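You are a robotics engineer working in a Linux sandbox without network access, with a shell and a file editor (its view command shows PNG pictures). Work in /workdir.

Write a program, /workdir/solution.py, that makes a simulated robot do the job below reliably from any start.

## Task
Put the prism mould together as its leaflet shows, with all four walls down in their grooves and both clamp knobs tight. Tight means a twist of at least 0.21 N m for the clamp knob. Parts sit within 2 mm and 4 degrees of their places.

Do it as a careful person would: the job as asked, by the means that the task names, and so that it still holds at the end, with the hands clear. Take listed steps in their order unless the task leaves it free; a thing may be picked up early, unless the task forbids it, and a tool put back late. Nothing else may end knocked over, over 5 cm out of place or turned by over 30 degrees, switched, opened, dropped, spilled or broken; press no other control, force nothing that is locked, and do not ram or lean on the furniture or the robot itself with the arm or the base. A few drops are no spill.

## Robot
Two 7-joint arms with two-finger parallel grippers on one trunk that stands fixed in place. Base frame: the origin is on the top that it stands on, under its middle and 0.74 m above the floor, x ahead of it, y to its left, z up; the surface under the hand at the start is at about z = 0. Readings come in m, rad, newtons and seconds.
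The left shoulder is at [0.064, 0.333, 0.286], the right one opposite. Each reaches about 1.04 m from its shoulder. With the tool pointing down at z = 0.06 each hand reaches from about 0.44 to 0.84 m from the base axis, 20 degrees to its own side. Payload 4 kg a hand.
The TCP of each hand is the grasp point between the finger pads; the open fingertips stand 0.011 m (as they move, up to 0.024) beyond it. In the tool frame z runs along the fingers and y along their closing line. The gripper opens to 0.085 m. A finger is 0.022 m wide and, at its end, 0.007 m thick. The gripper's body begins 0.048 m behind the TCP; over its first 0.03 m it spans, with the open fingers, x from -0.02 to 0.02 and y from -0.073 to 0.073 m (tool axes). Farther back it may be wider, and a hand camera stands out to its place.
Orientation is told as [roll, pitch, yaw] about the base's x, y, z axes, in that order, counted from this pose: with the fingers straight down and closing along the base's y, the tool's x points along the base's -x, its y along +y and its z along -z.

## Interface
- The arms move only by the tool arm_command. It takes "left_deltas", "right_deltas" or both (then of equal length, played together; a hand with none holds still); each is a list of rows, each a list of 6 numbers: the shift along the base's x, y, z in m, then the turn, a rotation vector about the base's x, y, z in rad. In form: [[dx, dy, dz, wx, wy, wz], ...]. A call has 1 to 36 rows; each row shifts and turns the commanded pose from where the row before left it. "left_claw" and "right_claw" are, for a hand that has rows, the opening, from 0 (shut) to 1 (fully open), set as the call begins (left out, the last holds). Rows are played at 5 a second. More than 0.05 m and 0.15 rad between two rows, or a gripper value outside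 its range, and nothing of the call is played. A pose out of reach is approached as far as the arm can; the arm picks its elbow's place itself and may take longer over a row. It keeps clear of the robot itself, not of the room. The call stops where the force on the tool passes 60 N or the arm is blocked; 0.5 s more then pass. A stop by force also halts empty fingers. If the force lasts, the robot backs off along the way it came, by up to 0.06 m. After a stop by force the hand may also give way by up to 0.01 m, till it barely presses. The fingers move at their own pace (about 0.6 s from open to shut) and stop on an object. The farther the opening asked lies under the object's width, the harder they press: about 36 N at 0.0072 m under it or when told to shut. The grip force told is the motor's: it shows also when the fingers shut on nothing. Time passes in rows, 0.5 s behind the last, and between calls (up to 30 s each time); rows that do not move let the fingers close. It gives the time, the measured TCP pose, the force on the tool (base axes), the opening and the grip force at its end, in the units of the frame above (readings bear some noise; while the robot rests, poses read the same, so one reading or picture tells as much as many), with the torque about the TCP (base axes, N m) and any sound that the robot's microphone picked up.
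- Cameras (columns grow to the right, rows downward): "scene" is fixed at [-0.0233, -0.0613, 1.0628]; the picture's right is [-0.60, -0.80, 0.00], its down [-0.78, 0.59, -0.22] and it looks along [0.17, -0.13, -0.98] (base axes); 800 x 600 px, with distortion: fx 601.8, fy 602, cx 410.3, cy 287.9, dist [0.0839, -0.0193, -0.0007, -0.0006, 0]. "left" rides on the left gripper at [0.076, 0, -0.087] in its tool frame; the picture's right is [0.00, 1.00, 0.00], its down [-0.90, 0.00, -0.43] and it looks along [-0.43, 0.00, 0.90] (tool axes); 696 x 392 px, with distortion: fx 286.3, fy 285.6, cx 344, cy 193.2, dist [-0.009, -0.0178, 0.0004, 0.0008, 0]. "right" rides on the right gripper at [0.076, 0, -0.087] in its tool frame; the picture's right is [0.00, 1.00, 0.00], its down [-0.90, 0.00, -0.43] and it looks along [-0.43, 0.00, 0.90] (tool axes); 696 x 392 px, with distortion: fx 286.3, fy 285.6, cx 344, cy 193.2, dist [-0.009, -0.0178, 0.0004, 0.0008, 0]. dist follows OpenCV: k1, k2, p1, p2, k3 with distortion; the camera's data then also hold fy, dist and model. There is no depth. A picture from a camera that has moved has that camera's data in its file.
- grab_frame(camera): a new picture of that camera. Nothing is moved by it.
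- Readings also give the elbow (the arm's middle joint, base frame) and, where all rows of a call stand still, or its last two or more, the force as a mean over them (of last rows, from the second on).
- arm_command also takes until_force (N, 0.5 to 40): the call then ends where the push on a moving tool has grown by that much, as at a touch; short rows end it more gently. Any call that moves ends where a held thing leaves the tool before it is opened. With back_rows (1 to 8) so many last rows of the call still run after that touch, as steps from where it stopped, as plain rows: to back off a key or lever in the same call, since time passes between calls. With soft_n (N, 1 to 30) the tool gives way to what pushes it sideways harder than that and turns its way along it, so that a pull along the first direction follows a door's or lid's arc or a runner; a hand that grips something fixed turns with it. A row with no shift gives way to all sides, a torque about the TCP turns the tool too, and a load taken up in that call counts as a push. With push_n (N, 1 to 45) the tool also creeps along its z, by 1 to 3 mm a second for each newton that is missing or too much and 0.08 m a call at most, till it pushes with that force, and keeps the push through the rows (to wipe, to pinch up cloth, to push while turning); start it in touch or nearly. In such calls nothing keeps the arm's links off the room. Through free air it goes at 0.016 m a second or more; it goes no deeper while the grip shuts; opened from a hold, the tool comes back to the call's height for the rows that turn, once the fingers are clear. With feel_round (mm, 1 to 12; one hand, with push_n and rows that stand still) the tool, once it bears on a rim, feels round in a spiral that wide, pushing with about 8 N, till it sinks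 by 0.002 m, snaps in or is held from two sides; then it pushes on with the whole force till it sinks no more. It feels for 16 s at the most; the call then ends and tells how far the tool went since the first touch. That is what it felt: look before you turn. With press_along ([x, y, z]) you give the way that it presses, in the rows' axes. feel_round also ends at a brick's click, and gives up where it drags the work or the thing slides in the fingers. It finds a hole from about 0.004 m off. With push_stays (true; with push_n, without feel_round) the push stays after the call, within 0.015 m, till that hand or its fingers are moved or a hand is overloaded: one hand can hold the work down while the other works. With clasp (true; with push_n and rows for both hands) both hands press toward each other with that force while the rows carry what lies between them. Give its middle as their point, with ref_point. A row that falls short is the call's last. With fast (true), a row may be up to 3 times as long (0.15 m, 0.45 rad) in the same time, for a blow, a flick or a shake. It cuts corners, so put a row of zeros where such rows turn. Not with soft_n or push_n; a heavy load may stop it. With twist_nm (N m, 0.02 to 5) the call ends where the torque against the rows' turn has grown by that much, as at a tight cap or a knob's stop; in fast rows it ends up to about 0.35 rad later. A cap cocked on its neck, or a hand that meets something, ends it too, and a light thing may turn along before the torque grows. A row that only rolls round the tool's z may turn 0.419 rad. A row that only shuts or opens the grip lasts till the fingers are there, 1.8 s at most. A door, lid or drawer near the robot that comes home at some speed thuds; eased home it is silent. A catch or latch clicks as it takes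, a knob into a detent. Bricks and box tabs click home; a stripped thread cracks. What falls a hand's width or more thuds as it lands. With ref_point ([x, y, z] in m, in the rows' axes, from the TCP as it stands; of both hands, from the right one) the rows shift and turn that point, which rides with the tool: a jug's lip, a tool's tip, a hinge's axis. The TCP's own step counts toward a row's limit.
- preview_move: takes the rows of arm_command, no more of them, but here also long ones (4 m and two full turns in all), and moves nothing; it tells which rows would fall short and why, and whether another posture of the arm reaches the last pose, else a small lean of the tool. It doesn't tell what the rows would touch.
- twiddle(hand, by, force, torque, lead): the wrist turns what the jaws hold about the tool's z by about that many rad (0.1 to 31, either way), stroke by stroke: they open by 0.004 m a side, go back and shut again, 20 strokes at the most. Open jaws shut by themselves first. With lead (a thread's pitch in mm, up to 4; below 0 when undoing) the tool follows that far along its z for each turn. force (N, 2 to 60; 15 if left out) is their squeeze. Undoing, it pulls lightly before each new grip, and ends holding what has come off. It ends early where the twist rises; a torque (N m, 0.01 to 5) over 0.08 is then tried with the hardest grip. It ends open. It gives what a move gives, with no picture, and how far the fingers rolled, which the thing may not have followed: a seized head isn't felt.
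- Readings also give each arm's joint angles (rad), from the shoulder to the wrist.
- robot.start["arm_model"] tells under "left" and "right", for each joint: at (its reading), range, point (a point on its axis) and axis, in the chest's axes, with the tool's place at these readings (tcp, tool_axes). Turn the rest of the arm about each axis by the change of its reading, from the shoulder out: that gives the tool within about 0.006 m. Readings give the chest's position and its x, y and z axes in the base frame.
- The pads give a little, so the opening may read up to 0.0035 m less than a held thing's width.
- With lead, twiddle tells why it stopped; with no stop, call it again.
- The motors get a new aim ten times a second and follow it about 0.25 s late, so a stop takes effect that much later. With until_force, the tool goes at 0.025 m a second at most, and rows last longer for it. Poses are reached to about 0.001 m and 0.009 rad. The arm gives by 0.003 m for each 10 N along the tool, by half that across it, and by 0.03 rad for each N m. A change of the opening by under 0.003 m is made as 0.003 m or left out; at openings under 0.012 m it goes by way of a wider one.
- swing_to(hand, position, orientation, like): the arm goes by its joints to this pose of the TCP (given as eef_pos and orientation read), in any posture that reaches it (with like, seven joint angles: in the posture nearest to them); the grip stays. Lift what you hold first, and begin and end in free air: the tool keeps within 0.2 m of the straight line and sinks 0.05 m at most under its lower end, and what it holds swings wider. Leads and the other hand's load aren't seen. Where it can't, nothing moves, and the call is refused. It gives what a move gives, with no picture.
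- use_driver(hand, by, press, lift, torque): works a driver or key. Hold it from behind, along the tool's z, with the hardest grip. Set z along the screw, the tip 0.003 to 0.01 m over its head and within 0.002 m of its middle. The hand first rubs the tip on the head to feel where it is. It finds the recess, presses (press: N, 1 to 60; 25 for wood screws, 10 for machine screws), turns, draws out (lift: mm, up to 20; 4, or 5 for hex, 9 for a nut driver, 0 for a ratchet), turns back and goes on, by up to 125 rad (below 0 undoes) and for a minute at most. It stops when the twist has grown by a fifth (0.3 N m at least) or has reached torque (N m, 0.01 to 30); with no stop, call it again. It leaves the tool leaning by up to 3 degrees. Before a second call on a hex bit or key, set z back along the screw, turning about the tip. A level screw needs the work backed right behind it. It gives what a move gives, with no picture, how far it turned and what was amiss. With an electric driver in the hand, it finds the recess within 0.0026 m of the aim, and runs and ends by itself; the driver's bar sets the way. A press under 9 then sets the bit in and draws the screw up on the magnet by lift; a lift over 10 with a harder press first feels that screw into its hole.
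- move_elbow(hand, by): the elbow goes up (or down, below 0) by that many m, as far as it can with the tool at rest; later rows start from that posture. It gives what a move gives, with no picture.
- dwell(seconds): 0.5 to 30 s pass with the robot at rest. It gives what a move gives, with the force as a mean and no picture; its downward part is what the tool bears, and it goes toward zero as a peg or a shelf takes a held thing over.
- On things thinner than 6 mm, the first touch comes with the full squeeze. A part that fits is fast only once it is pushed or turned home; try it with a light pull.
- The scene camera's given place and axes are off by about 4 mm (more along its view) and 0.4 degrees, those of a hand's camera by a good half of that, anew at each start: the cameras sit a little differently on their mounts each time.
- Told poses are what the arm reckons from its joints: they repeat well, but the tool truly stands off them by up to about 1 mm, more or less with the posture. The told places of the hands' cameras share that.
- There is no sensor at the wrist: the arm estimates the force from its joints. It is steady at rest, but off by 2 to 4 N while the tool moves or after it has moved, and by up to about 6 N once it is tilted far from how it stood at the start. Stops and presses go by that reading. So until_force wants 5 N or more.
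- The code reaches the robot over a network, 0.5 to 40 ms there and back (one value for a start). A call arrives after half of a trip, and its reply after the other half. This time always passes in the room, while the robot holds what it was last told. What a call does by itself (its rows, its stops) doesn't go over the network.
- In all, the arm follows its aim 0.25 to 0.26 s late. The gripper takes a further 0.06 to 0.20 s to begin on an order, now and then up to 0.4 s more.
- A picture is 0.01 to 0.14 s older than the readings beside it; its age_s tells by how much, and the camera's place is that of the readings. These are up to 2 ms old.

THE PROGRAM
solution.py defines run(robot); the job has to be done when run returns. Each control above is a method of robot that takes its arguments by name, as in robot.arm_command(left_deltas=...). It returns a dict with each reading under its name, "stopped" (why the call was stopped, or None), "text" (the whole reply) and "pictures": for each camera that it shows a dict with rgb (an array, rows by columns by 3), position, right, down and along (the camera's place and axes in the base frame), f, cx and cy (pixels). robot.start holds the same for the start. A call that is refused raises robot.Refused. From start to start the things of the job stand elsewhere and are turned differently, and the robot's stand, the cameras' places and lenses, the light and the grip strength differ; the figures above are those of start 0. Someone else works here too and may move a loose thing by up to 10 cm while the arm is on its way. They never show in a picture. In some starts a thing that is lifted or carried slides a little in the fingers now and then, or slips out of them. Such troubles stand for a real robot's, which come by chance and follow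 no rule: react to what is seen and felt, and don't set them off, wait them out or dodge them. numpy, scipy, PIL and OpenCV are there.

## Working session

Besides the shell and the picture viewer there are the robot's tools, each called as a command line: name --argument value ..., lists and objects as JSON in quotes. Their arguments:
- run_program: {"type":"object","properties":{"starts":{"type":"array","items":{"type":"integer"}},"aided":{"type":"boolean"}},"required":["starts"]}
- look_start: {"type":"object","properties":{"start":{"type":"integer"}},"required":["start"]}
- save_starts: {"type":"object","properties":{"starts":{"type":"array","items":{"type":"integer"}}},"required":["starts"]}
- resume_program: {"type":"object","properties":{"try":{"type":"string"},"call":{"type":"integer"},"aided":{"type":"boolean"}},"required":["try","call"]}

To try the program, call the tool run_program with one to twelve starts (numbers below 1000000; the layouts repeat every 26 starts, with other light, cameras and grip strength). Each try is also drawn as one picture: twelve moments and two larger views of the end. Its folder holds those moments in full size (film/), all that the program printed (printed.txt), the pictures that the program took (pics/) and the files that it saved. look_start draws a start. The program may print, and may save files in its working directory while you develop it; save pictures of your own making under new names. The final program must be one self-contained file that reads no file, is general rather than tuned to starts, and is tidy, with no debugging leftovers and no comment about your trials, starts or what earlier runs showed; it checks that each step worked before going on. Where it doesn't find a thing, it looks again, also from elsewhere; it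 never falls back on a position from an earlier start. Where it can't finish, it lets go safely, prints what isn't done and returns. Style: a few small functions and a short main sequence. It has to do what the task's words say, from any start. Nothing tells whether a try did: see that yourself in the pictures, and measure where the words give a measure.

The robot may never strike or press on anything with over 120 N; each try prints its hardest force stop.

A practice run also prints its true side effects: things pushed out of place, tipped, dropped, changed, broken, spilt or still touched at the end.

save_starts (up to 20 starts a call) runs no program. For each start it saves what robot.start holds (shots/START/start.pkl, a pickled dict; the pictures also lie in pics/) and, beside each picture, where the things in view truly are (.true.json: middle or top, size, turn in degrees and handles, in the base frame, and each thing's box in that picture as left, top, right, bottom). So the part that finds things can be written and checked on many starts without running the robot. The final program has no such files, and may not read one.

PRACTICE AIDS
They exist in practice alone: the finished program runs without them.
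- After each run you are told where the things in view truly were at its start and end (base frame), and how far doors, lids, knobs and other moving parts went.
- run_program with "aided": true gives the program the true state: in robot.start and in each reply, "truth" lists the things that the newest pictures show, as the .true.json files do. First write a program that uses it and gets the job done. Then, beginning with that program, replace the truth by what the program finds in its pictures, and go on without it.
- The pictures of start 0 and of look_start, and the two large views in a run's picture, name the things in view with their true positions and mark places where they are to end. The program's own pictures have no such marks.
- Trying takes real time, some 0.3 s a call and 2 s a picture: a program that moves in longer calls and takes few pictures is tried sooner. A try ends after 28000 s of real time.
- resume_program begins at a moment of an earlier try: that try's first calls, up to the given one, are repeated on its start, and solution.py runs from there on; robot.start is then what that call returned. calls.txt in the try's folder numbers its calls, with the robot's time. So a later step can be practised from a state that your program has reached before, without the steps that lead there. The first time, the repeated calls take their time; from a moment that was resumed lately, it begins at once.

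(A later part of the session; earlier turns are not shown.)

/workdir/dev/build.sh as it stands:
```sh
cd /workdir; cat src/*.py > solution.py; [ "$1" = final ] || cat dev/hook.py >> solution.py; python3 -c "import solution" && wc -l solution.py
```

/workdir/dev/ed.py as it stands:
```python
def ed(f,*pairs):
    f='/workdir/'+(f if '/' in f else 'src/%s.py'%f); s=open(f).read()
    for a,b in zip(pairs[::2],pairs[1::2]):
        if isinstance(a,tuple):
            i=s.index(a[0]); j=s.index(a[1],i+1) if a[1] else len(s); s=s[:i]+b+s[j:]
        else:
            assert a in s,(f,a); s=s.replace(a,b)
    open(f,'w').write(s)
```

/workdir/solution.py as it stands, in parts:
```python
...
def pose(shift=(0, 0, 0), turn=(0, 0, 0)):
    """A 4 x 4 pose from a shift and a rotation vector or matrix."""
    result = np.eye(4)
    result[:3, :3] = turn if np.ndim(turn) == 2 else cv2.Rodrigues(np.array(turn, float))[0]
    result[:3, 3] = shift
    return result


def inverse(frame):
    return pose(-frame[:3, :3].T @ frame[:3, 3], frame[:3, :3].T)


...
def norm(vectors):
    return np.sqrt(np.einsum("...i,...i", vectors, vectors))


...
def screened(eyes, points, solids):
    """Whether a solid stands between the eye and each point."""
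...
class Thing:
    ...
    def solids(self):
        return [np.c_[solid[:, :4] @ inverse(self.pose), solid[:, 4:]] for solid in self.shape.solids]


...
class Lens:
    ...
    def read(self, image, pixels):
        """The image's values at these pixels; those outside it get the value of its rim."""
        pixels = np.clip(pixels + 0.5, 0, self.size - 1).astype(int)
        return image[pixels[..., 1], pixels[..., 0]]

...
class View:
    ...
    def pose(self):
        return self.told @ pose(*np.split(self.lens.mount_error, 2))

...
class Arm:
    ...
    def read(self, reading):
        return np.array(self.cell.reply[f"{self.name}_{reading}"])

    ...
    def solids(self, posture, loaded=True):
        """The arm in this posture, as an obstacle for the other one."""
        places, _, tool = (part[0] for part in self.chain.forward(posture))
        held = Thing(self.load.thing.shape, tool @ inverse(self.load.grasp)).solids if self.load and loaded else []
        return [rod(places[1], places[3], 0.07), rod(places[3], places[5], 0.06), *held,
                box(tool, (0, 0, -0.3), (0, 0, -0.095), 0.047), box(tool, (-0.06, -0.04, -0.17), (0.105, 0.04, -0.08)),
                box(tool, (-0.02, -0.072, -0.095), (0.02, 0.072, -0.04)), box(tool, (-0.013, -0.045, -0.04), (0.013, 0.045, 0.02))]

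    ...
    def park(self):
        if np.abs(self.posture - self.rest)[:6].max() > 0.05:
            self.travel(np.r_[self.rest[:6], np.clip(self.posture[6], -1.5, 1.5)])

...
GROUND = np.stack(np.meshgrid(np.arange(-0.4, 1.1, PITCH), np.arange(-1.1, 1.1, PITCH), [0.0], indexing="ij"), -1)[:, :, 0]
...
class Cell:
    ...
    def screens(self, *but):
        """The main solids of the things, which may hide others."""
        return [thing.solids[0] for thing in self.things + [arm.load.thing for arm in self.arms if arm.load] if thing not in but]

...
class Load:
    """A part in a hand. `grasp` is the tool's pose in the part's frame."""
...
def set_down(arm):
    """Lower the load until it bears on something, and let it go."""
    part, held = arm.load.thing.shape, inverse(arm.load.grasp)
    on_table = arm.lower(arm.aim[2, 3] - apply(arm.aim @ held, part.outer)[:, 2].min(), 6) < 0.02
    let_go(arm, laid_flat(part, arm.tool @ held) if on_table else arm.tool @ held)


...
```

```bash
cd /workdir/dev; export OMP_NUM_THREADS=1; cat > e.py <<'E'
from ed import ed
ed('d_shapes','''"brass": (-2, 0.6, 0.14, 2), "black"''','''"brass": (-2, 0.6, 0.14, 2),
             "black"''','''                    entries.append((tool, squared, width, cost + extra, "fit" if fitting else "pass" if number and not rounded else "move"))
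''','''                    use = "fit" if fitting else "pass" if number and not rounded else "move"
                    entries.append((tool, squared, width, cost + extra, use))
''')
ed('f_arm','''        sway = np.clip(np.sin(2 * np.pi * shares * [5, 13.5]) * [2, 1], -1, 1) * np.interp(shares, [0, 0.07, 0.45, 0.6, 1], [0, 0.6, 1, 1, 0.4])
''','''        swell = np.interp(shares, [0, 0.07, 0.45, 0.6, 1], [0, 0.6, 1, 1, 0.4])
        sway = np.clip(np.sin(2 * np.pi * shares * [5, 13.5]) * [2, 1], -1, 1) * swell
''')
ed('g_cell','''        view.covers = arm.lens.read(view.free, pixels) * np.clip(2.1 - 2.5 * norm(local), 0, 1) * ~screened(view.pose[:3, 3], GROUND + 0.012 * Z, self.screens())
''','''        hidden = screened(view.pose[:3, 3], GROUND + 0.012 * Z, self.screens())
        view.covers = arm.lens.read(view.free, pixels) * np.clip(2.1 - 2.5 * norm(local), 0, 1) * ~hidden
''','''        gain = (framed * ~screened(cameras[:, None, :3, 3], points, self.solids(but)) * np.minimum(1.2 * distance / norm(local), 1) ** 3).mean(1)
''','''        hidden = screened(cameras[:, None, :3, 3], points, self.solids(but))
        gain = (framed * ~hidden * np.minimum(1.2 * distance / norm(local), 1) ** 3).mean(1)
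''')
ed('i_work','''    load = Load(thing, grasps.squared[number] @ inverse(thing.pose @ grasps.tools[number]) @ arm.tool, grasps.widths[number], grasps.uses[number])
''','''    miss = inverse(thing.pose @ grasps.tools[number]) @ arm.tool
    load = Load(thing, grasps.squared[number] @ miss, grasps.widths[number], grasps.uses[number])
''','''    for arm in cell.arms * 2:
        with contextlib.suppress(Setback):
            if arm.load:
                set_down(arm)
            arm.park()
''','''    stand_back(cell)
''','''

# ---------------------------------------------------------------- the job
''','''

def stand_back(cell):
    """Set down whatever is still held and park both arms; each gets a second turn, as the other may have been in its way."""
    for arm in cell.arms * 2:
        with contextlib.suppress(Setback):
            if arm.load:
                set_down(arm)
            arm.park()


# ---------------------------------------------------------------- the job
''')
ed('a_head','''"""Assemble the prism mould: both end plates, the four walls, then the two clamp knobs."""''','''"""Assemble the prism mould: both end plates, the four walls, then the two clamp knobs.

The hand cameras find each thing by laying a model of it over their pictures. Every part is then taken, lowered into its
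seat by feel and checked; one that was moved or has slipped is looked for anew. The main sequence is `run`, at the end.
"""''')
E
python3 e.py; sh build.sh final; tail -22 ../solution.py; cp ../solution.py ../keep/final042.py; md5sum ../solution.py
```

```text
1745 solution.py
        with contextlib.suppress(Setback):
            if arm.load:
                set_down(arm)
            arm.park()


# ---------------------------------------------------------------- the job

STEPS = [("the left end plate", PLATE, pose((-0.105, 0, 0.01), np.pi / 2 * Z)),
         ("the right end plate", PLATE, pose((0.105, 0, 0.01), -np.pi / 2 * Z)),
         *((f"wall {count + 1}", WALL, pose((0, 0.075 - 0.05 * count, 0.01))) for count in range(4)),
         ("the left knob", KNOB, pose((-0.105, 0, 0.016))),
         ("the right knob", KNOB, pose((0.105, 0, 0.016)))]


def run(robot):
    cell, todo = Cell(robot), list(STEPS)
    if persist(cell, Cell.survey):
        while todo and persist(cell, install, *todo[0][1:]):
            todo.pop(0)
    stand_back(cell)
    print("Not done: " + ", ".join(step[0] for step in todo) + "." if todo else "The mould is assembled and both knobs are tight.")
ef4b9f58bf706ba51be62e10c9588fdd  ../solution.py
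```

run_program --starts '[310,311,312,313,314,315,316,317,318,319,320,321]'

```text
start 310: the program ran to its end; ended at 1247 s after 430 calls; force stops 0; side effects: none; picture: runs/042_start310/film.png
truly, at the start (base frame, m): grooved end plate middle [0.29, -0.438, 0.02], turned 89.0 degrees; grooved end plate middle [0.352, -0.556, 0.02], turned -117.0 degrees; mould wall middle [0.409, 0.073, 0.02], turned 27.0 degrees; mould wall middle [0.217, -0.003, 0.02], turned 135.0 degrees; mould wall middle [0.073, 0.08, 0.02], turned 94.0 degrees; mould wall middle [0.035, -0.15, 0.02], turned -92.0 degrees; clamp knob middle [0.315, -0.737, 0.012], turned -105.0 degrees; clamp knob middle [0.189, -0.522, 0.012], turned -147.0 degrees; prism mould leaflet middle [0.503, -0.234, 0.133], turned -87.0 degrees; knob peg block middle [0.221, -0.707, 0.013], turned -96.0 degrees; prism mould base middle [0.255, -0.27, 0.014], turned -90.0 degrees; mortar prism middle [0.6, 0.146, 0.02], turned -85.0 degrees
truly, at the end (base frame, m): grooved end plate middle [0.255, -0.17, 0.03], turned 90.0 degrees; grooved end plate middle [0.255, -0.37, 0.03], turned -90.0 degrees; mould wall middle [0.331, -0.27, 0.03], turned 90.0 degrees; mould wall middle [0.28, -0.271, 0.03], turned -90.0 degrees; mould wall middle [0.18, -0.271, 0.03], turned 90.0 degrees; mould wall middle [0.231, -0.271, 0.03], turned -90.0 degrees; clamp knob middle [0.255, -0.375, 0.047], turned -127.0 degrees; clamp knob middle [0.255, -0.165, 0.047], turned -2.0 degrees; knob peg block middle [0.221, -0.707, 0.013], turned -96.0 degrees
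The mould is assembled and both knobs are tight.

start 311: the program ran to its end; ended at 1340 s after 489 calls; force stops 0; side effects: none; picture: runs/042_start311/film.png
truly, at the start (base frame, m): grooved end plate middle [0.256, -0.436, 0.02], turned -62.0 degrees; grooved end plate middle [0.423, -0.179, 0.02], turned 159.0 degrees; mould wall middle [0.449, 0.189, 0.02], turned 79.0 degrees; mould wall middle [0.237, 0.458, 0.02], turned -74.0 degrees; mould wall middle [0.363, 0.316, 0.02], turned -98.0 degrees; mould wall middle [0.088, 0.11, 0.02], turned -79.0 degrees; clamp knob middle [0.181, -0.177, 0.012], turned 133.0 degrees; clamp knob middle [0.178, -0.322, 0.012], turned -153.0 degrees; prism mould leaflet middle [0.629, -0.018, 0.133], turned -98.0 degrees; knob peg block middle [0.305, -0.31, 0.013], turned -90.0 degrees; prism mould base middle [0.305, 0.08, 0.014], turned -90.0 degrees
truly, at the end (base frame, m): grooved end plate middle [0.305, -0.02, 0.03], turned -90.0 degrees; grooved end plate middle [0.305, 0.18, 0.03], turned 90.0 degrees; mould wall middle [0.381, 0.08, 0.03], turned 90.0 degrees; mould wall middle [0.23, 0.079, 0.03], turned 90.0 degrees; mould wall middle [0.331, 0.08, 0.03], turned -90.0 degrees; mould wall middle [0.28, 0.08, 0.03], turned -90.0 degrees; clamp knob middle [0.305, -0.025, 0.047], turned 52.0 degrees; clamp knob middle [0.305, 0.185, 0.047], turned 4.0 degrees
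Trying again: the right arm was stopped: stopped in row 5 (right hand): the held thing left the tool; the commanded pose is now the measured one.
Trying again: the left arm was stopped: stopped in row 3 (left hand): the held thing left the tool; the commanded pose is now the measured one.
The mould is assembled and both knobs are tight.

start 312: the program ran to its end; ended at 1166 s after 406 calls; force stops 0; side effects: none; picture: runs/042_start312/film.png
truly, at the start (base frame, m): grooved end plate middle [0.248, -0.346, 0.02], turned 94.0 degrees; grooved end plate middle [0.14, -0.672, 0.02], turned -80.0 degrees; mould wall middle [0.228, -0.011, 0.02], turned 1.0 degrees; mould wall middle [0.37, 0.069, 0.02], turned 112.0 degrees; mould wall middle [0.236, 0.12, 0.02], turned -86.0 degrees; mould wall middle [0.148, 0.122, 0.02], turned 92.0 degrees; clamp knob middle [0.32, -0.427, 0.012], turned -8.0 degrees; prism mould leaflet middle [0.567, -0.251, 0.133], turned -99.0 degrees; prism mould base middle [0.255, -0.17, 0.014], turned -90.0 degrees; knob peg block middle [0.18, -0.459, 0.013], turned -85.0 degrees; mortar prism middle [0.6, 0.246, 0.02], turned -85.0 degrees
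truly, at the end (base frame, m): grooved end plate middle [0.255, -0.27, 0.03], turned -90.0 degrees; grooved end plate middle [0.255, -0.07, 0.03], turned 90.0 degrees; mould wall middle [0.23, -0.17, 0.03], turned -90.0 degrees; mould wall middle [0.33, -0.171, 0.03], turned 90.0 degrees; mould wall middle [0.28, -0.171, 0.03], turned -90.0 degrees; mould wall middle [0.18, -0.171, 0.03], turned 90.0 degrees; clamp knob middle [0.255, -0.065, 0.047], turned 57.0 degrees; clamp knob middle [0.255, -0.275, 0.047], turned 56.0 degrees
The mould is assembled and both knobs are tight.

start 313: the program ran to its end; ended at 1588 s after 600 calls; force stops 0; side effects: none; picture: runs/042_start313/film.png
truly, at the start (base frame, m): grooved end plate middle [0.163, -0.085, 0.02], turned -140.0 degrees; grooved end plate middle [0.146, -0.16, 0.02], turned -137.0 degrees; mould wall middle [0.431, 0.363, 0.02], turned -154.0 degrees; mould wall middle [0.177, 0.381, 0.02], turned 101.0 degrees; mould wall middle [0.444, 0.28, 0.02], turned -125.0 degrees; mould wall middle [0.649, 0.214, 0.02], turned -22.0 degrees; clamp knob middle [0.034, 0.103, 0.012], turned 177.0 degrees; clamp knob middle [0.082, -0.231, 0.012], turned -34.0 degrees; prism mould leaflet middle [0.484, -0.04, 0.133], turned -133.0 degrees; prism mould base middle [0.272, 0.124, 0.014], turned -135.0 degrees
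truly, at the end (base frame, m): grooved end plate middle [0.343, 0.194, 0.03], turned 45.0 degrees; grooved end plate middle [0.202, 0.054, 0.03], turned -134.0 degrees; mould wall middle [0.325, 0.071, 0.03], turned -135.0 degrees; mould wall middle [0.218, 0.176, 0.03], turned -135.0 degrees; mould wall middle [0.29, 0.106, 0.03], turned -135.0 degrees; mould wall middle [0.254, 0.142, 0.03], turned 45.0 degrees; clamp knob middle [0.198, 0.049, 0.047], turned 96.0 degrees; clamp knob middle [0.347, 0.198, 0.047], turned -173.0 degrees
Trying again: the left arm did not get there: stopped (left hand): the held thing left the tool; the commanded pose is now the measured one.
Trying again: the right arm was stopped: it fell short.
Trying again: the left arm was stopped: stopped in row 3 (left hand): the held thing left the tool; the commanded pose is now the measured one.
Trying again: the clamp knob is not where it was.
Trying again: the clamp knob is not where it was.
The mould is assembled and both knobs are tight.

start 314: the program ran to its end; ended at 1133 s after 390 calls; force stops 0; side effects: none; picture: runs/042_start314/film.png
truly, at the start (base frame, m): grooved end plate middle [0.262, -0.353, 0.02], turned -77.0 degrees; grooved end plate middle [0.176, -0.572, 0.02], turned -167.0 degrees; mould wall middle [0.295, 0.229, 0.02], turned -86.0 degrees; mould wall middle [0.353, 0.041, 0.02], turned -173.0 degrees; mould wall middle [0.425, 0.187, 0.02], turned -180.0 degrees; mould wall middle [0.461, 0.064, 0.02], turned -93.0 degrees; clamp knob middle [0.402, -0.56, 0.012], turned 34.0 degrees; clamp knob middle [0.454, -0.313, 0.012], turned 23.0 degrees; prism mould leaflet middle [0.591, -0.16, 0.133], turned -89.0 degrees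; knob peg block middle [0.312, -0.519, 0.013], turned -114.0 degrees; mortar prism middle [0.65, 0.296, 0.02], turned -85.0 degrees; prism mould base middle [0.305, -0.12, 0.014], turned -90.0 degrees
truly, at the end (base frame, m): grooved end plate middle [0.305, -0.22, 0.03], turned -90.0 degrees; grooved end plate middle [0.305, -0.02, 0.03], turned 90.0 degrees; mould wall middle [0.231, -0.12, 0.03], turned -90.0 degrees; mould wall middle [0.33, -0.119, 0.03], turned 90.0 degrees; mould wall middle [0.381, -0.119, 0.03], turned 90.0 degrees; mould wall middle [0.281, -0.12, 0.03], turned -90.0 degrees; clamp knob middle [0.305, -0.225, 0.047], turned 141.0 degrees; clamp knob middle [0.305, -0.015, 0.047], turned 96.0 degrees; knob peg block middle [0.312, -0.519, 0.013], turned -114.0 degrees
The mould is assembled and both knobs are tight.

start 315: the program ran to its end; ended at 1510 s after 552 calls; force stops 0; side effects: none; picture: runs/042_start315/film.png
truly, at the start (base frame, m): grooved end plate middle [0.253, -0.02, 0.02], turned 41.0 degrees; grooved end plate middle [0.061, 0.137, 0.02], turned -102.0 degrees; mould wall middle [0.263, 0.36, 0.02], turned -121.0 degrees; mould wall middle [0.494, 0.577, 0.02], turned -57.0 degrees; mould wall middle [0.489, 0.377, 0.02], turned -141.0 degrees; mould wall middle [0.329, 0.468, 0.02], turned 132.0 degrees; clamp knob middle [0.113, -0.137, 0.02], turned -164.0 degrees; clamp knob middle [0.186, -0.219, 0.012], turned -46.0 degrees; prism mould leaflet middle [0.605, 0.046, 0.133], turned -140.0 degrees; prism mould base middle [0.343, 0.194, 0.014], turned -135.0 degrees; knob peg block middle [0.152, -0.121, 0.013], turned -161.0 degrees
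truly, at the end (base frame, m): grooved end plate middle [0.273, 0.124, 0.03], turned -134.0 degrees; grooved end plate middle [0.413, 0.265, 0.03], turned 45.0 degrees; mould wall middle [0.29, 0.248, 0.03], turned -135.0 degrees; mould wall middle [0.396, 0.141, 0.03], turned -135.0 degrees; mould wall middle [0.361, 0.177, 0.03], turned -135.0 degrees; mould wall middle [0.326, 0.213, 0.03], turned 45.0 degrees; clamp knob middle [0.417, 0.269, 0.047], turned 7.0 degrees; clamp knob middle [0.269, 0.12, 0.047], turned 99.0 degrees
Trying again: the end plate did not go in.
Trying again: the left arm was stopped: stopped in row 5 (left hand): the held thing left the tool; the commanded pose is now the measured one.
Trying again: the left arm was stopped: stopped in row 3 (left hand): the held thing left the tool; the commanded pose is now the measured one.
The mould is assembled and both knobs are tight.

start 316: the program ran to its end; ended at 1262 s after 450 calls; force stops 0; side effects: none; picture: runs/042_start316/film.png
truly, at the start (base frame, m): grooved end plate middle [0.371, -0.377, 0.02], turned 83.0 degrees; grooved end plate middle [0.431, -0.462, 0.02], turned 76.0 degrees; mould wall middle [0.124, -0.118, 0.02], turned -107.0 degrees; mould wall middle [0.299, 0.158, 0.02], turned 153.0 degrees; mould wall middle [0.33, 0.015, 0.02], turned -1.0 degrees; mould wall middle [0.447, 0.17, 0.02], turned 59.0 degrees; clamp knob middle [0.159, -0.288, 0.012], turned -104.0 degrees; clamp knob middle [0.167, -0.432, 0.012], turned 9.0 degrees; knob peg block middle [0.305, -0.56, 0.013], turned -90.0 degrees; prism mould base middle [0.305, -0.17, 0.014], turned -90.0 degrees; prism mould leaflet middle [0.64, -0.172, 0.133],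 turned -89.0 degrees
truly, at the end (base frame, m): grooved end plate middle [0.305, -0.07, 0.03], turned 89.0 degrees; grooved end plate middle [0.305, -0.27, 0.03], turned -90.0 degrees; mould wall middle [0.281, -0.171, 0.03], turned -90.0 degrees; mould wall middle [0.33, -0.17, 0.03], turned 90.0 degrees; mould wall middle [0.38, -0.171, 0.03], turned 90.0 degrees; mould wall middle [0.231, -0.169, 0.03], turned 90.0 degrees; clamp knob middle [0.305, -0.275, 0.047], turned -134.0 degrees; clamp knob middle [0.305, -0.065, 0.047], turned 95.0 degrees; knob peg block middle [0.305, -0.56, 0.013], turned -90.0 degrees
Trying again: the end plate is not where it was.
The mould is assembled and both knobs are tight.

start 317: the program ran to its end; ended at 1120 s after 396 calls; force stops 0; side effects: none; picture: runs/042_start317/film.png
truly, at the start (base frame, m): grooved end plate middle [0.458, -0.453, 0.02], turned -40.0 degrees; grooved end plate middle [0.223, -0.385, 0.02], turned -61.0 degrees; mould wall middle [0.099, -0.075, 0.02], turned 70.0 degrees; mould wall middle [0.16, 0.109, 0.02], turned -108.0 degrees; mould wall middle [0.235, 0.129, 0.02], turned -100.0 degrees; mould wall middle [0.351, 0.083, 0.02], turned 157.0 degrees; clamp knob middle [0.238, -0.613, 0.012], turned -63.0 degrees; clamp knob middle [0.472, -0.249, 0.012], turned -14.0 degrees; prism mould leaflet middle [0.621, -0.14, 0.133], turned -88.0 degrees; knob peg block middle [0.305, -0.51, 0.013], turned -90.0 degrees; prism mould base middle [0.305, -0.12, 0.014], turned -90.0 degrees
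truly, at the end (base frame, m): grooved end plate middle [0.305, -0.02, 0.03], turned 90.0 degrees; grooved end plate middle [0.305, -0.22, 0.03], turned -89.0 degrees; mould wall middle [0.231, -0.12, 0.03], turned 90.0 degrees; mould wall middle [0.281, -0.121, 0.03], turned -90.0 degrees; mould wall middle [0.33, -0.119, 0.03], turned -90.0 degrees; mould wall middle [0.381, -0.119, 0.03], turned 90.0 degrees; clamp knob middle [0.305, -0.225, 0.047], turned 52.0 degrees; clamp knob middle [0.305, -0.015, 0.047], turned 98.0 degrees; knob peg block middle [0.305, -0.51, 0.013], turned -90.0 degrees
The mould is assembled and both knobs are tight.

start 318: the program ran to its end; ended at 1211 s after 434 calls; force stops 0; side effects: none; picture: runs/042_start318/film.png
truly, at the start (base frame, m): grooved end plate middle [0.198, -0.393, 0.02], turned -90.0 degrees; grooved end plate middle [0.236, -0.503, 0.02], turned -72.0 degrees; mould wall middle [0.076, -0.146, 0.02], turned -166.0 degrees; mould wall middle [0.21, 0.028, 0.02], turned -111.0 degrees; mould wall middle [0.31, 0.108, 0.02], turned 84.0 degrees; mould wall middle [0.426, 0.051, 0.02], turned 83.0 degrees; clamp knob middle [0.362, -0.707, 0.012], turned -37.0 degrees; clamp knob middle [0.399, -0.687, 0.012], turned 54.0 degrees; knob peg block middle [0.311, -0.651, 0.013], turned -101.0 degrees; prism mould base middle [0.305, -0.22, 0.014], turned -90.0 degrees; prism mould leaflet middle [0.608, -0.195, 0.133], turned -94.0 degrees; mortar prism middle [0.65, 0.196, 0.02], turned -85.0 degrees
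truly, at the end (base frame, m): grooved end plate middle [0.305, -0.32, 0.03], turned -90.0 degrees; grooved end plate middle [0.305, -0.121, 0.03], turned 89.0 degrees; mould wall middle [0.23, -0.22, 0.03], turned -90.0 degrees; mould wall middle [0.38, -0.22, 0.03], turned -90.0 degrees; mould wall middle [0.33, -0.22, 0.03], turned 90.0 degrees; mould wall middle [0.28, -0.22, 0.03], turned 90.0 degrees; clamp knob middle [0.305, -0.115, 0.047], turned 50.0 degrees; clamp knob middle [0.305, -0.325, 0.047], turned 141.0 degrees; knob peg block middle [0.311, -0.651, 0.013], turned -101.0 degrees
Trying again: the end plate is not where it was.
The mould is assembled and both knobs are tight.

start 319: the program ran to its end; ended at 1128 s after 399 calls; force stops 0; side effects: none; picture: runs/042_start319/film.png
truly, at the start (base frame, m): grooved end plate middle [0.44, -0.447, 0.02], turned 10.0 degrees; grooved end plate middle [0.254, -0.36, 0.02], turned -9.0 degrees; mould wall middle [0.149, -0.073, 0.02], turned -68.0 degrees; mould wall middle [0.375, 0.09, 0.02], turned 6.0 degrees; mould wall middle [0.41, 0.178, 0.02], turned -178.0 degrees; mould wall middle [0.199, 0.114, 0.02], turned -85.0 degrees; clamp knob middle [0.309, -0.595, 0.012], turned -108.0 degrees; clamp knob middle [0.146, -0.316, 0.012], turned -138.0 degrees; prism mould base middle [0.305, -0.12, 0.014], turned -90.0 degrees; prism mould leaflet middle [0.608, -0.076, 0.133], turned -95.0 degrees; knob peg block middle [0.24, -0.545, 0.013], turned -76.0 degrees
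truly, at the end (base frame, m): grooved end plate middle [0.305, -0.02, 0.03], turned 90.0 degrees; grooved end plate middle [0.305, -0.22, 0.03], turned -90.0 degrees; mould wall middle [0.331, -0.12, 0.03], turned -90.0 degrees; mould wall middle [0.281, -0.12, 0.03], turned -90.0 degrees; mould wall middle [0.38, -0.119, 0.03], turned 90.0 degrees; mould wall middle [0.23, -0.12, 0.03], turned -90.0 degrees; clamp knob middle [0.305, -0.225, 0.047], turned -83.0 degrees; clamp knob middle [0.305, -0.015, 0.047], turned 145.0 degrees; knob peg block middle [0.24, -0.545, 0.013], turned -76.0 degrees
The mould is assembled and both knobs are tight.

start 320: the program ran to its end; ended at 1122 s after 398 calls; force stops 0; side effects: none; picture: runs/042_start320/film.png
truly, at the start (base frame, m): grooved end plate middle [0.129, -0.191, 0.02], turned -94.0 degrees; grooved end plate middle [0.376, -0.146, 0.02], turned -72.0 degrees; mould wall middle [0.255, 0.311, 0.02], turned 108.0 degrees; mould wall middle [0.363, 0.507, 0.02], turned -4.0 degrees; mould wall middle [0.428, 0.343, 0.02], turned -108.0 degrees; mould wall middle [0.134, 0.104, 0.02], turned 85.0 degrees; clamp knob middle [0.169, -0.343, 0.012], turned -166.0 degrees; clamp knob middle [0.177, -0.263, 0.012], turned 175.0 degrees; prism mould leaflet middle [0.635, 0.12, 0.133], turned -94.0 degrees; prism mould base middle [0.305, 0.08, 0.014], turned -90.0 degrees; knob peg block middle [0.305, -0.31, 0.013], turned -90.0 degrees; mortar prism middle [0.65, 0.496, 0.02], turned -85.0 degrees; mortar prism middle [0.65, 0.558, 0.02], turned -92.0 degrees
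truly, at the end (base frame, m): grooved end plate middle [0.305, -0.02, 0.03], turned -90.0 degrees; grooved end plate middle [0.305, 0.18, 0.03], turned 90.0 degrees; mould wall middle [0.231, 0.08, 0.03], turned 90.0 degrees; mould wall middle [0.331, 0.08, 0.03], turned -90.0 degrees; mould wall middle [0.381, 0.08, 0.03], turned -90.0 degrees; mould wall middle [0.281, 0.08, 0.03], turned 90.0 degrees; clamp knob middle [0.305, 0.185, 0.047], turned 52.0 degrees; clamp knob middle [0.305, -0.025, 0.047], turned 1.0 degrees
The mould is assembled and both knobs are tight.

start 321: the program ran to its end; ended at 1170 s after 405 calls; force stops 0; side effects: none; picture: runs/042_start321/film.png
truly, at the start (base frame, m): grooved end plate middle [0.334, -0.458, 0.02], turned 74.0 degrees; grooved end plate middle [0.295, -0.745, 0.02], turned -124.0 degrees; mould wall middle [0.305, 0.016, 0.02], turned -77.0 degrees; mould wall middle [0.077, -0.117, 0.02], turned 90.0 degrees; mould wall middle [0.196, 0.081, 0.02], turned -59.0 degrees; mould wall middle [0.4, 0.041, 0.02], turned -78.0 degrees; clamp knob middle [0.179, -0.598, 0.012], turned -127.0 degrees; clamp knob middle [0.429, -0.373, 0.012], turned -77.0 degrees; prism mould leaflet middle [0.598, -0.191, 0.133], turned -90.0 degrees; knob peg block middle [0.305, -0.61, 0.013], turned -90.0 degrees; prism mould base middle [0.305, -0.22, 0.014], turned -90.0 degrees
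truly, at the end (base frame, m): grooved end plate middle [0.304, -0.12, 0.03], turned 90.0 degrees; grooved end plate middle [0.305, -0.32, 0.03], turned -90.0 degrees; mould wall middle [0.379, -0.22, 0.03], turned -90.0 degrees; mould wall middle [0.23, -0.221, 0.03], turned 90.0 degrees; mould wall middle [0.279, -0.221, 0.03], turned -90.0 degrees; mould wall middle [0.329, -0.221, 0.03], turned -90.0 degrees; clamp knob middle [0.305, -0.115, 0.047], turned 6.0 degrees; clamp knob middle [0.305, -0.325, 0.047], turned -90.0 degrees; knob peg block middle [0.305, -0.61, 0.013], turned -90.0 degrees
The mould is assembled and both knobs are tight.
```

```bash
cd /workdir && md5sum solution.py keep/final042.py && wc -l solution.py && ls runs | tail -15 && ls runs/042_start315
```

```text
ef4b9f58bf706ba51be62e10c9588fdd  solution.py
ef4b9f58bf706ba51be62e10c9588fdd  keep/final042.py
1745 solution.py
041_start5
041_start6
041_start9
042_start310
042_start311
042_start312
042_start313
042_start314
042_start315
042_start316
042_start317
042_start318
042_start319
042_start320
042_start321
calls.txt
film
film.png
pics
printed.txt
solution.py
```

View /workdir/runs/042_start315/film.png

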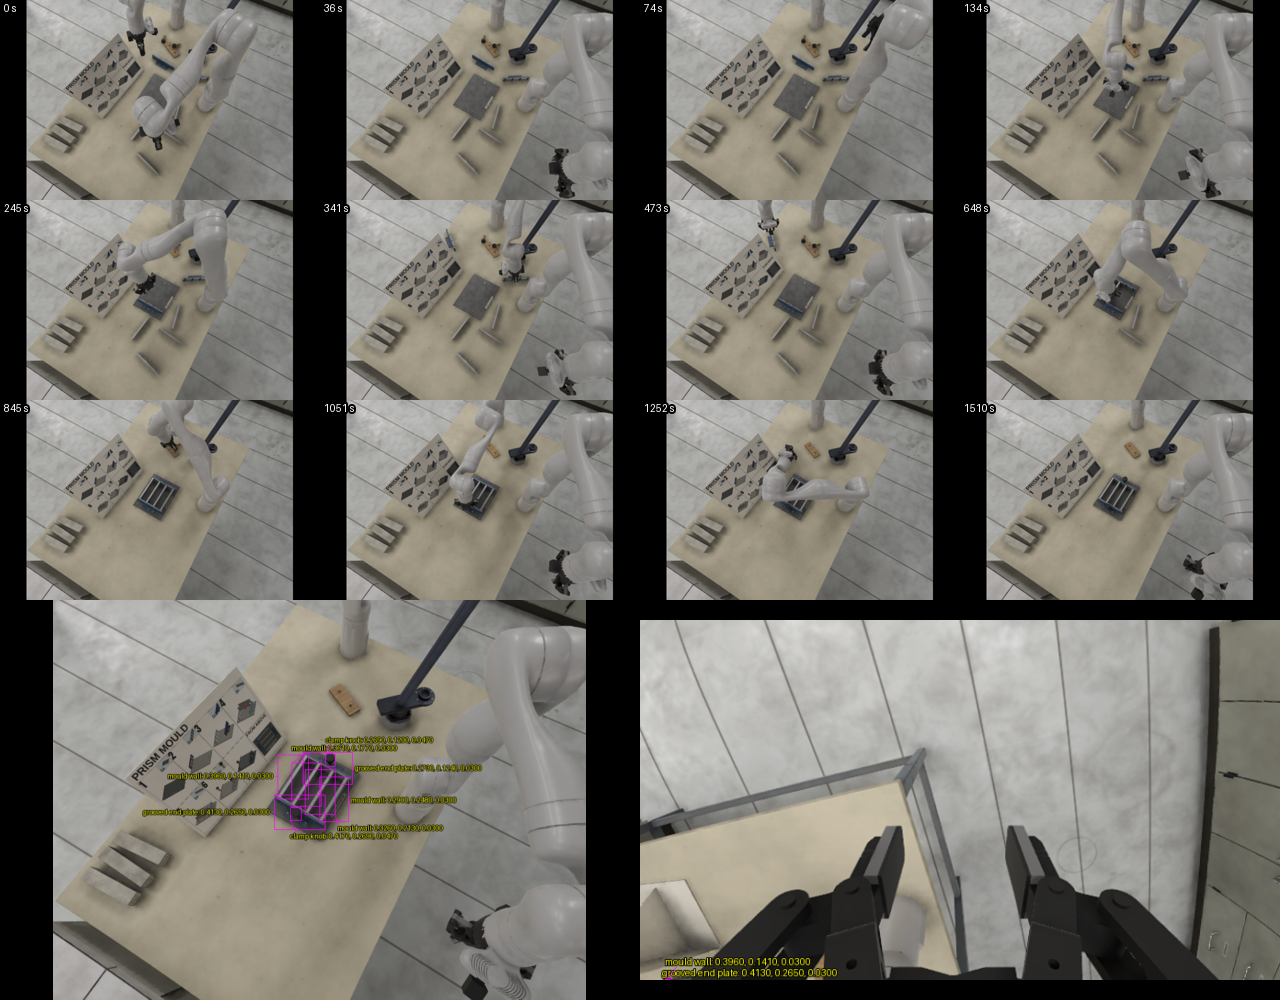

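```bash
cd /workdir && for s in 310 311 312 313 314 315 316 317 318 319 320 321; do echo "== $s"; cat runs/042_start$s/printed.txt | head -20; done
```

```text
== 310
The mould is assembled and both knobs are tight.
== 311
Trying again: the right arm was stopped: stopped in row 5 (right hand): the held thing left the tool; the commanded pose is now the measured one.
Trying again: the left arm was stopped: stopped in row 3 (left hand): the held thing left the tool; the commanded pose is now the measured one.
The mould is assembled and both knobs are tight.
== 312
The mould is assembled and both knobs are tight.
== 313
Trying again: the left arm did not get there: stopped (left hand): the held thing left the tool; the commanded pose is now the measured one.
Trying again: the right arm was stopped: it fell short.
Trying again: the left arm was stopped: stopped in row 3 (left hand): the held thing left the tool; the commanded pose is now the measured one.
Trying again: the clamp knob is not where it was.
Trying again: the clamp knob is not where it was.
The mould is assembled and both knobs are tight.
== 314
The mould is assembled and both knobs are tight.
== 315
Trying again: the end plate did not go in.
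Trying again: the left arm was stopped: stopped in row 5 (left hand): the held thing left the tool; the commanded pose is now the measured one.
Trying again: the left arm was stopped: stopped in row 3 (left hand): the held thing left the tool; the commanded pose is now the measured one.
The mould is assembled and both knobs are tight.
== 316
Trying again: the end plate is not where it was.
The mould is assembled and both knobs are tight.
== 317
The mould is assembled and both knobs are tight.
== 318
Trying again: the end plate is not where it was.
The mould is assembled and both knobs are tight.
== 319
The mould is assembled and both knobs are tight.
== 320
The mould is assembled and both knobs are tight.
== 321
The mould is assembled and both knobs are tight.
```

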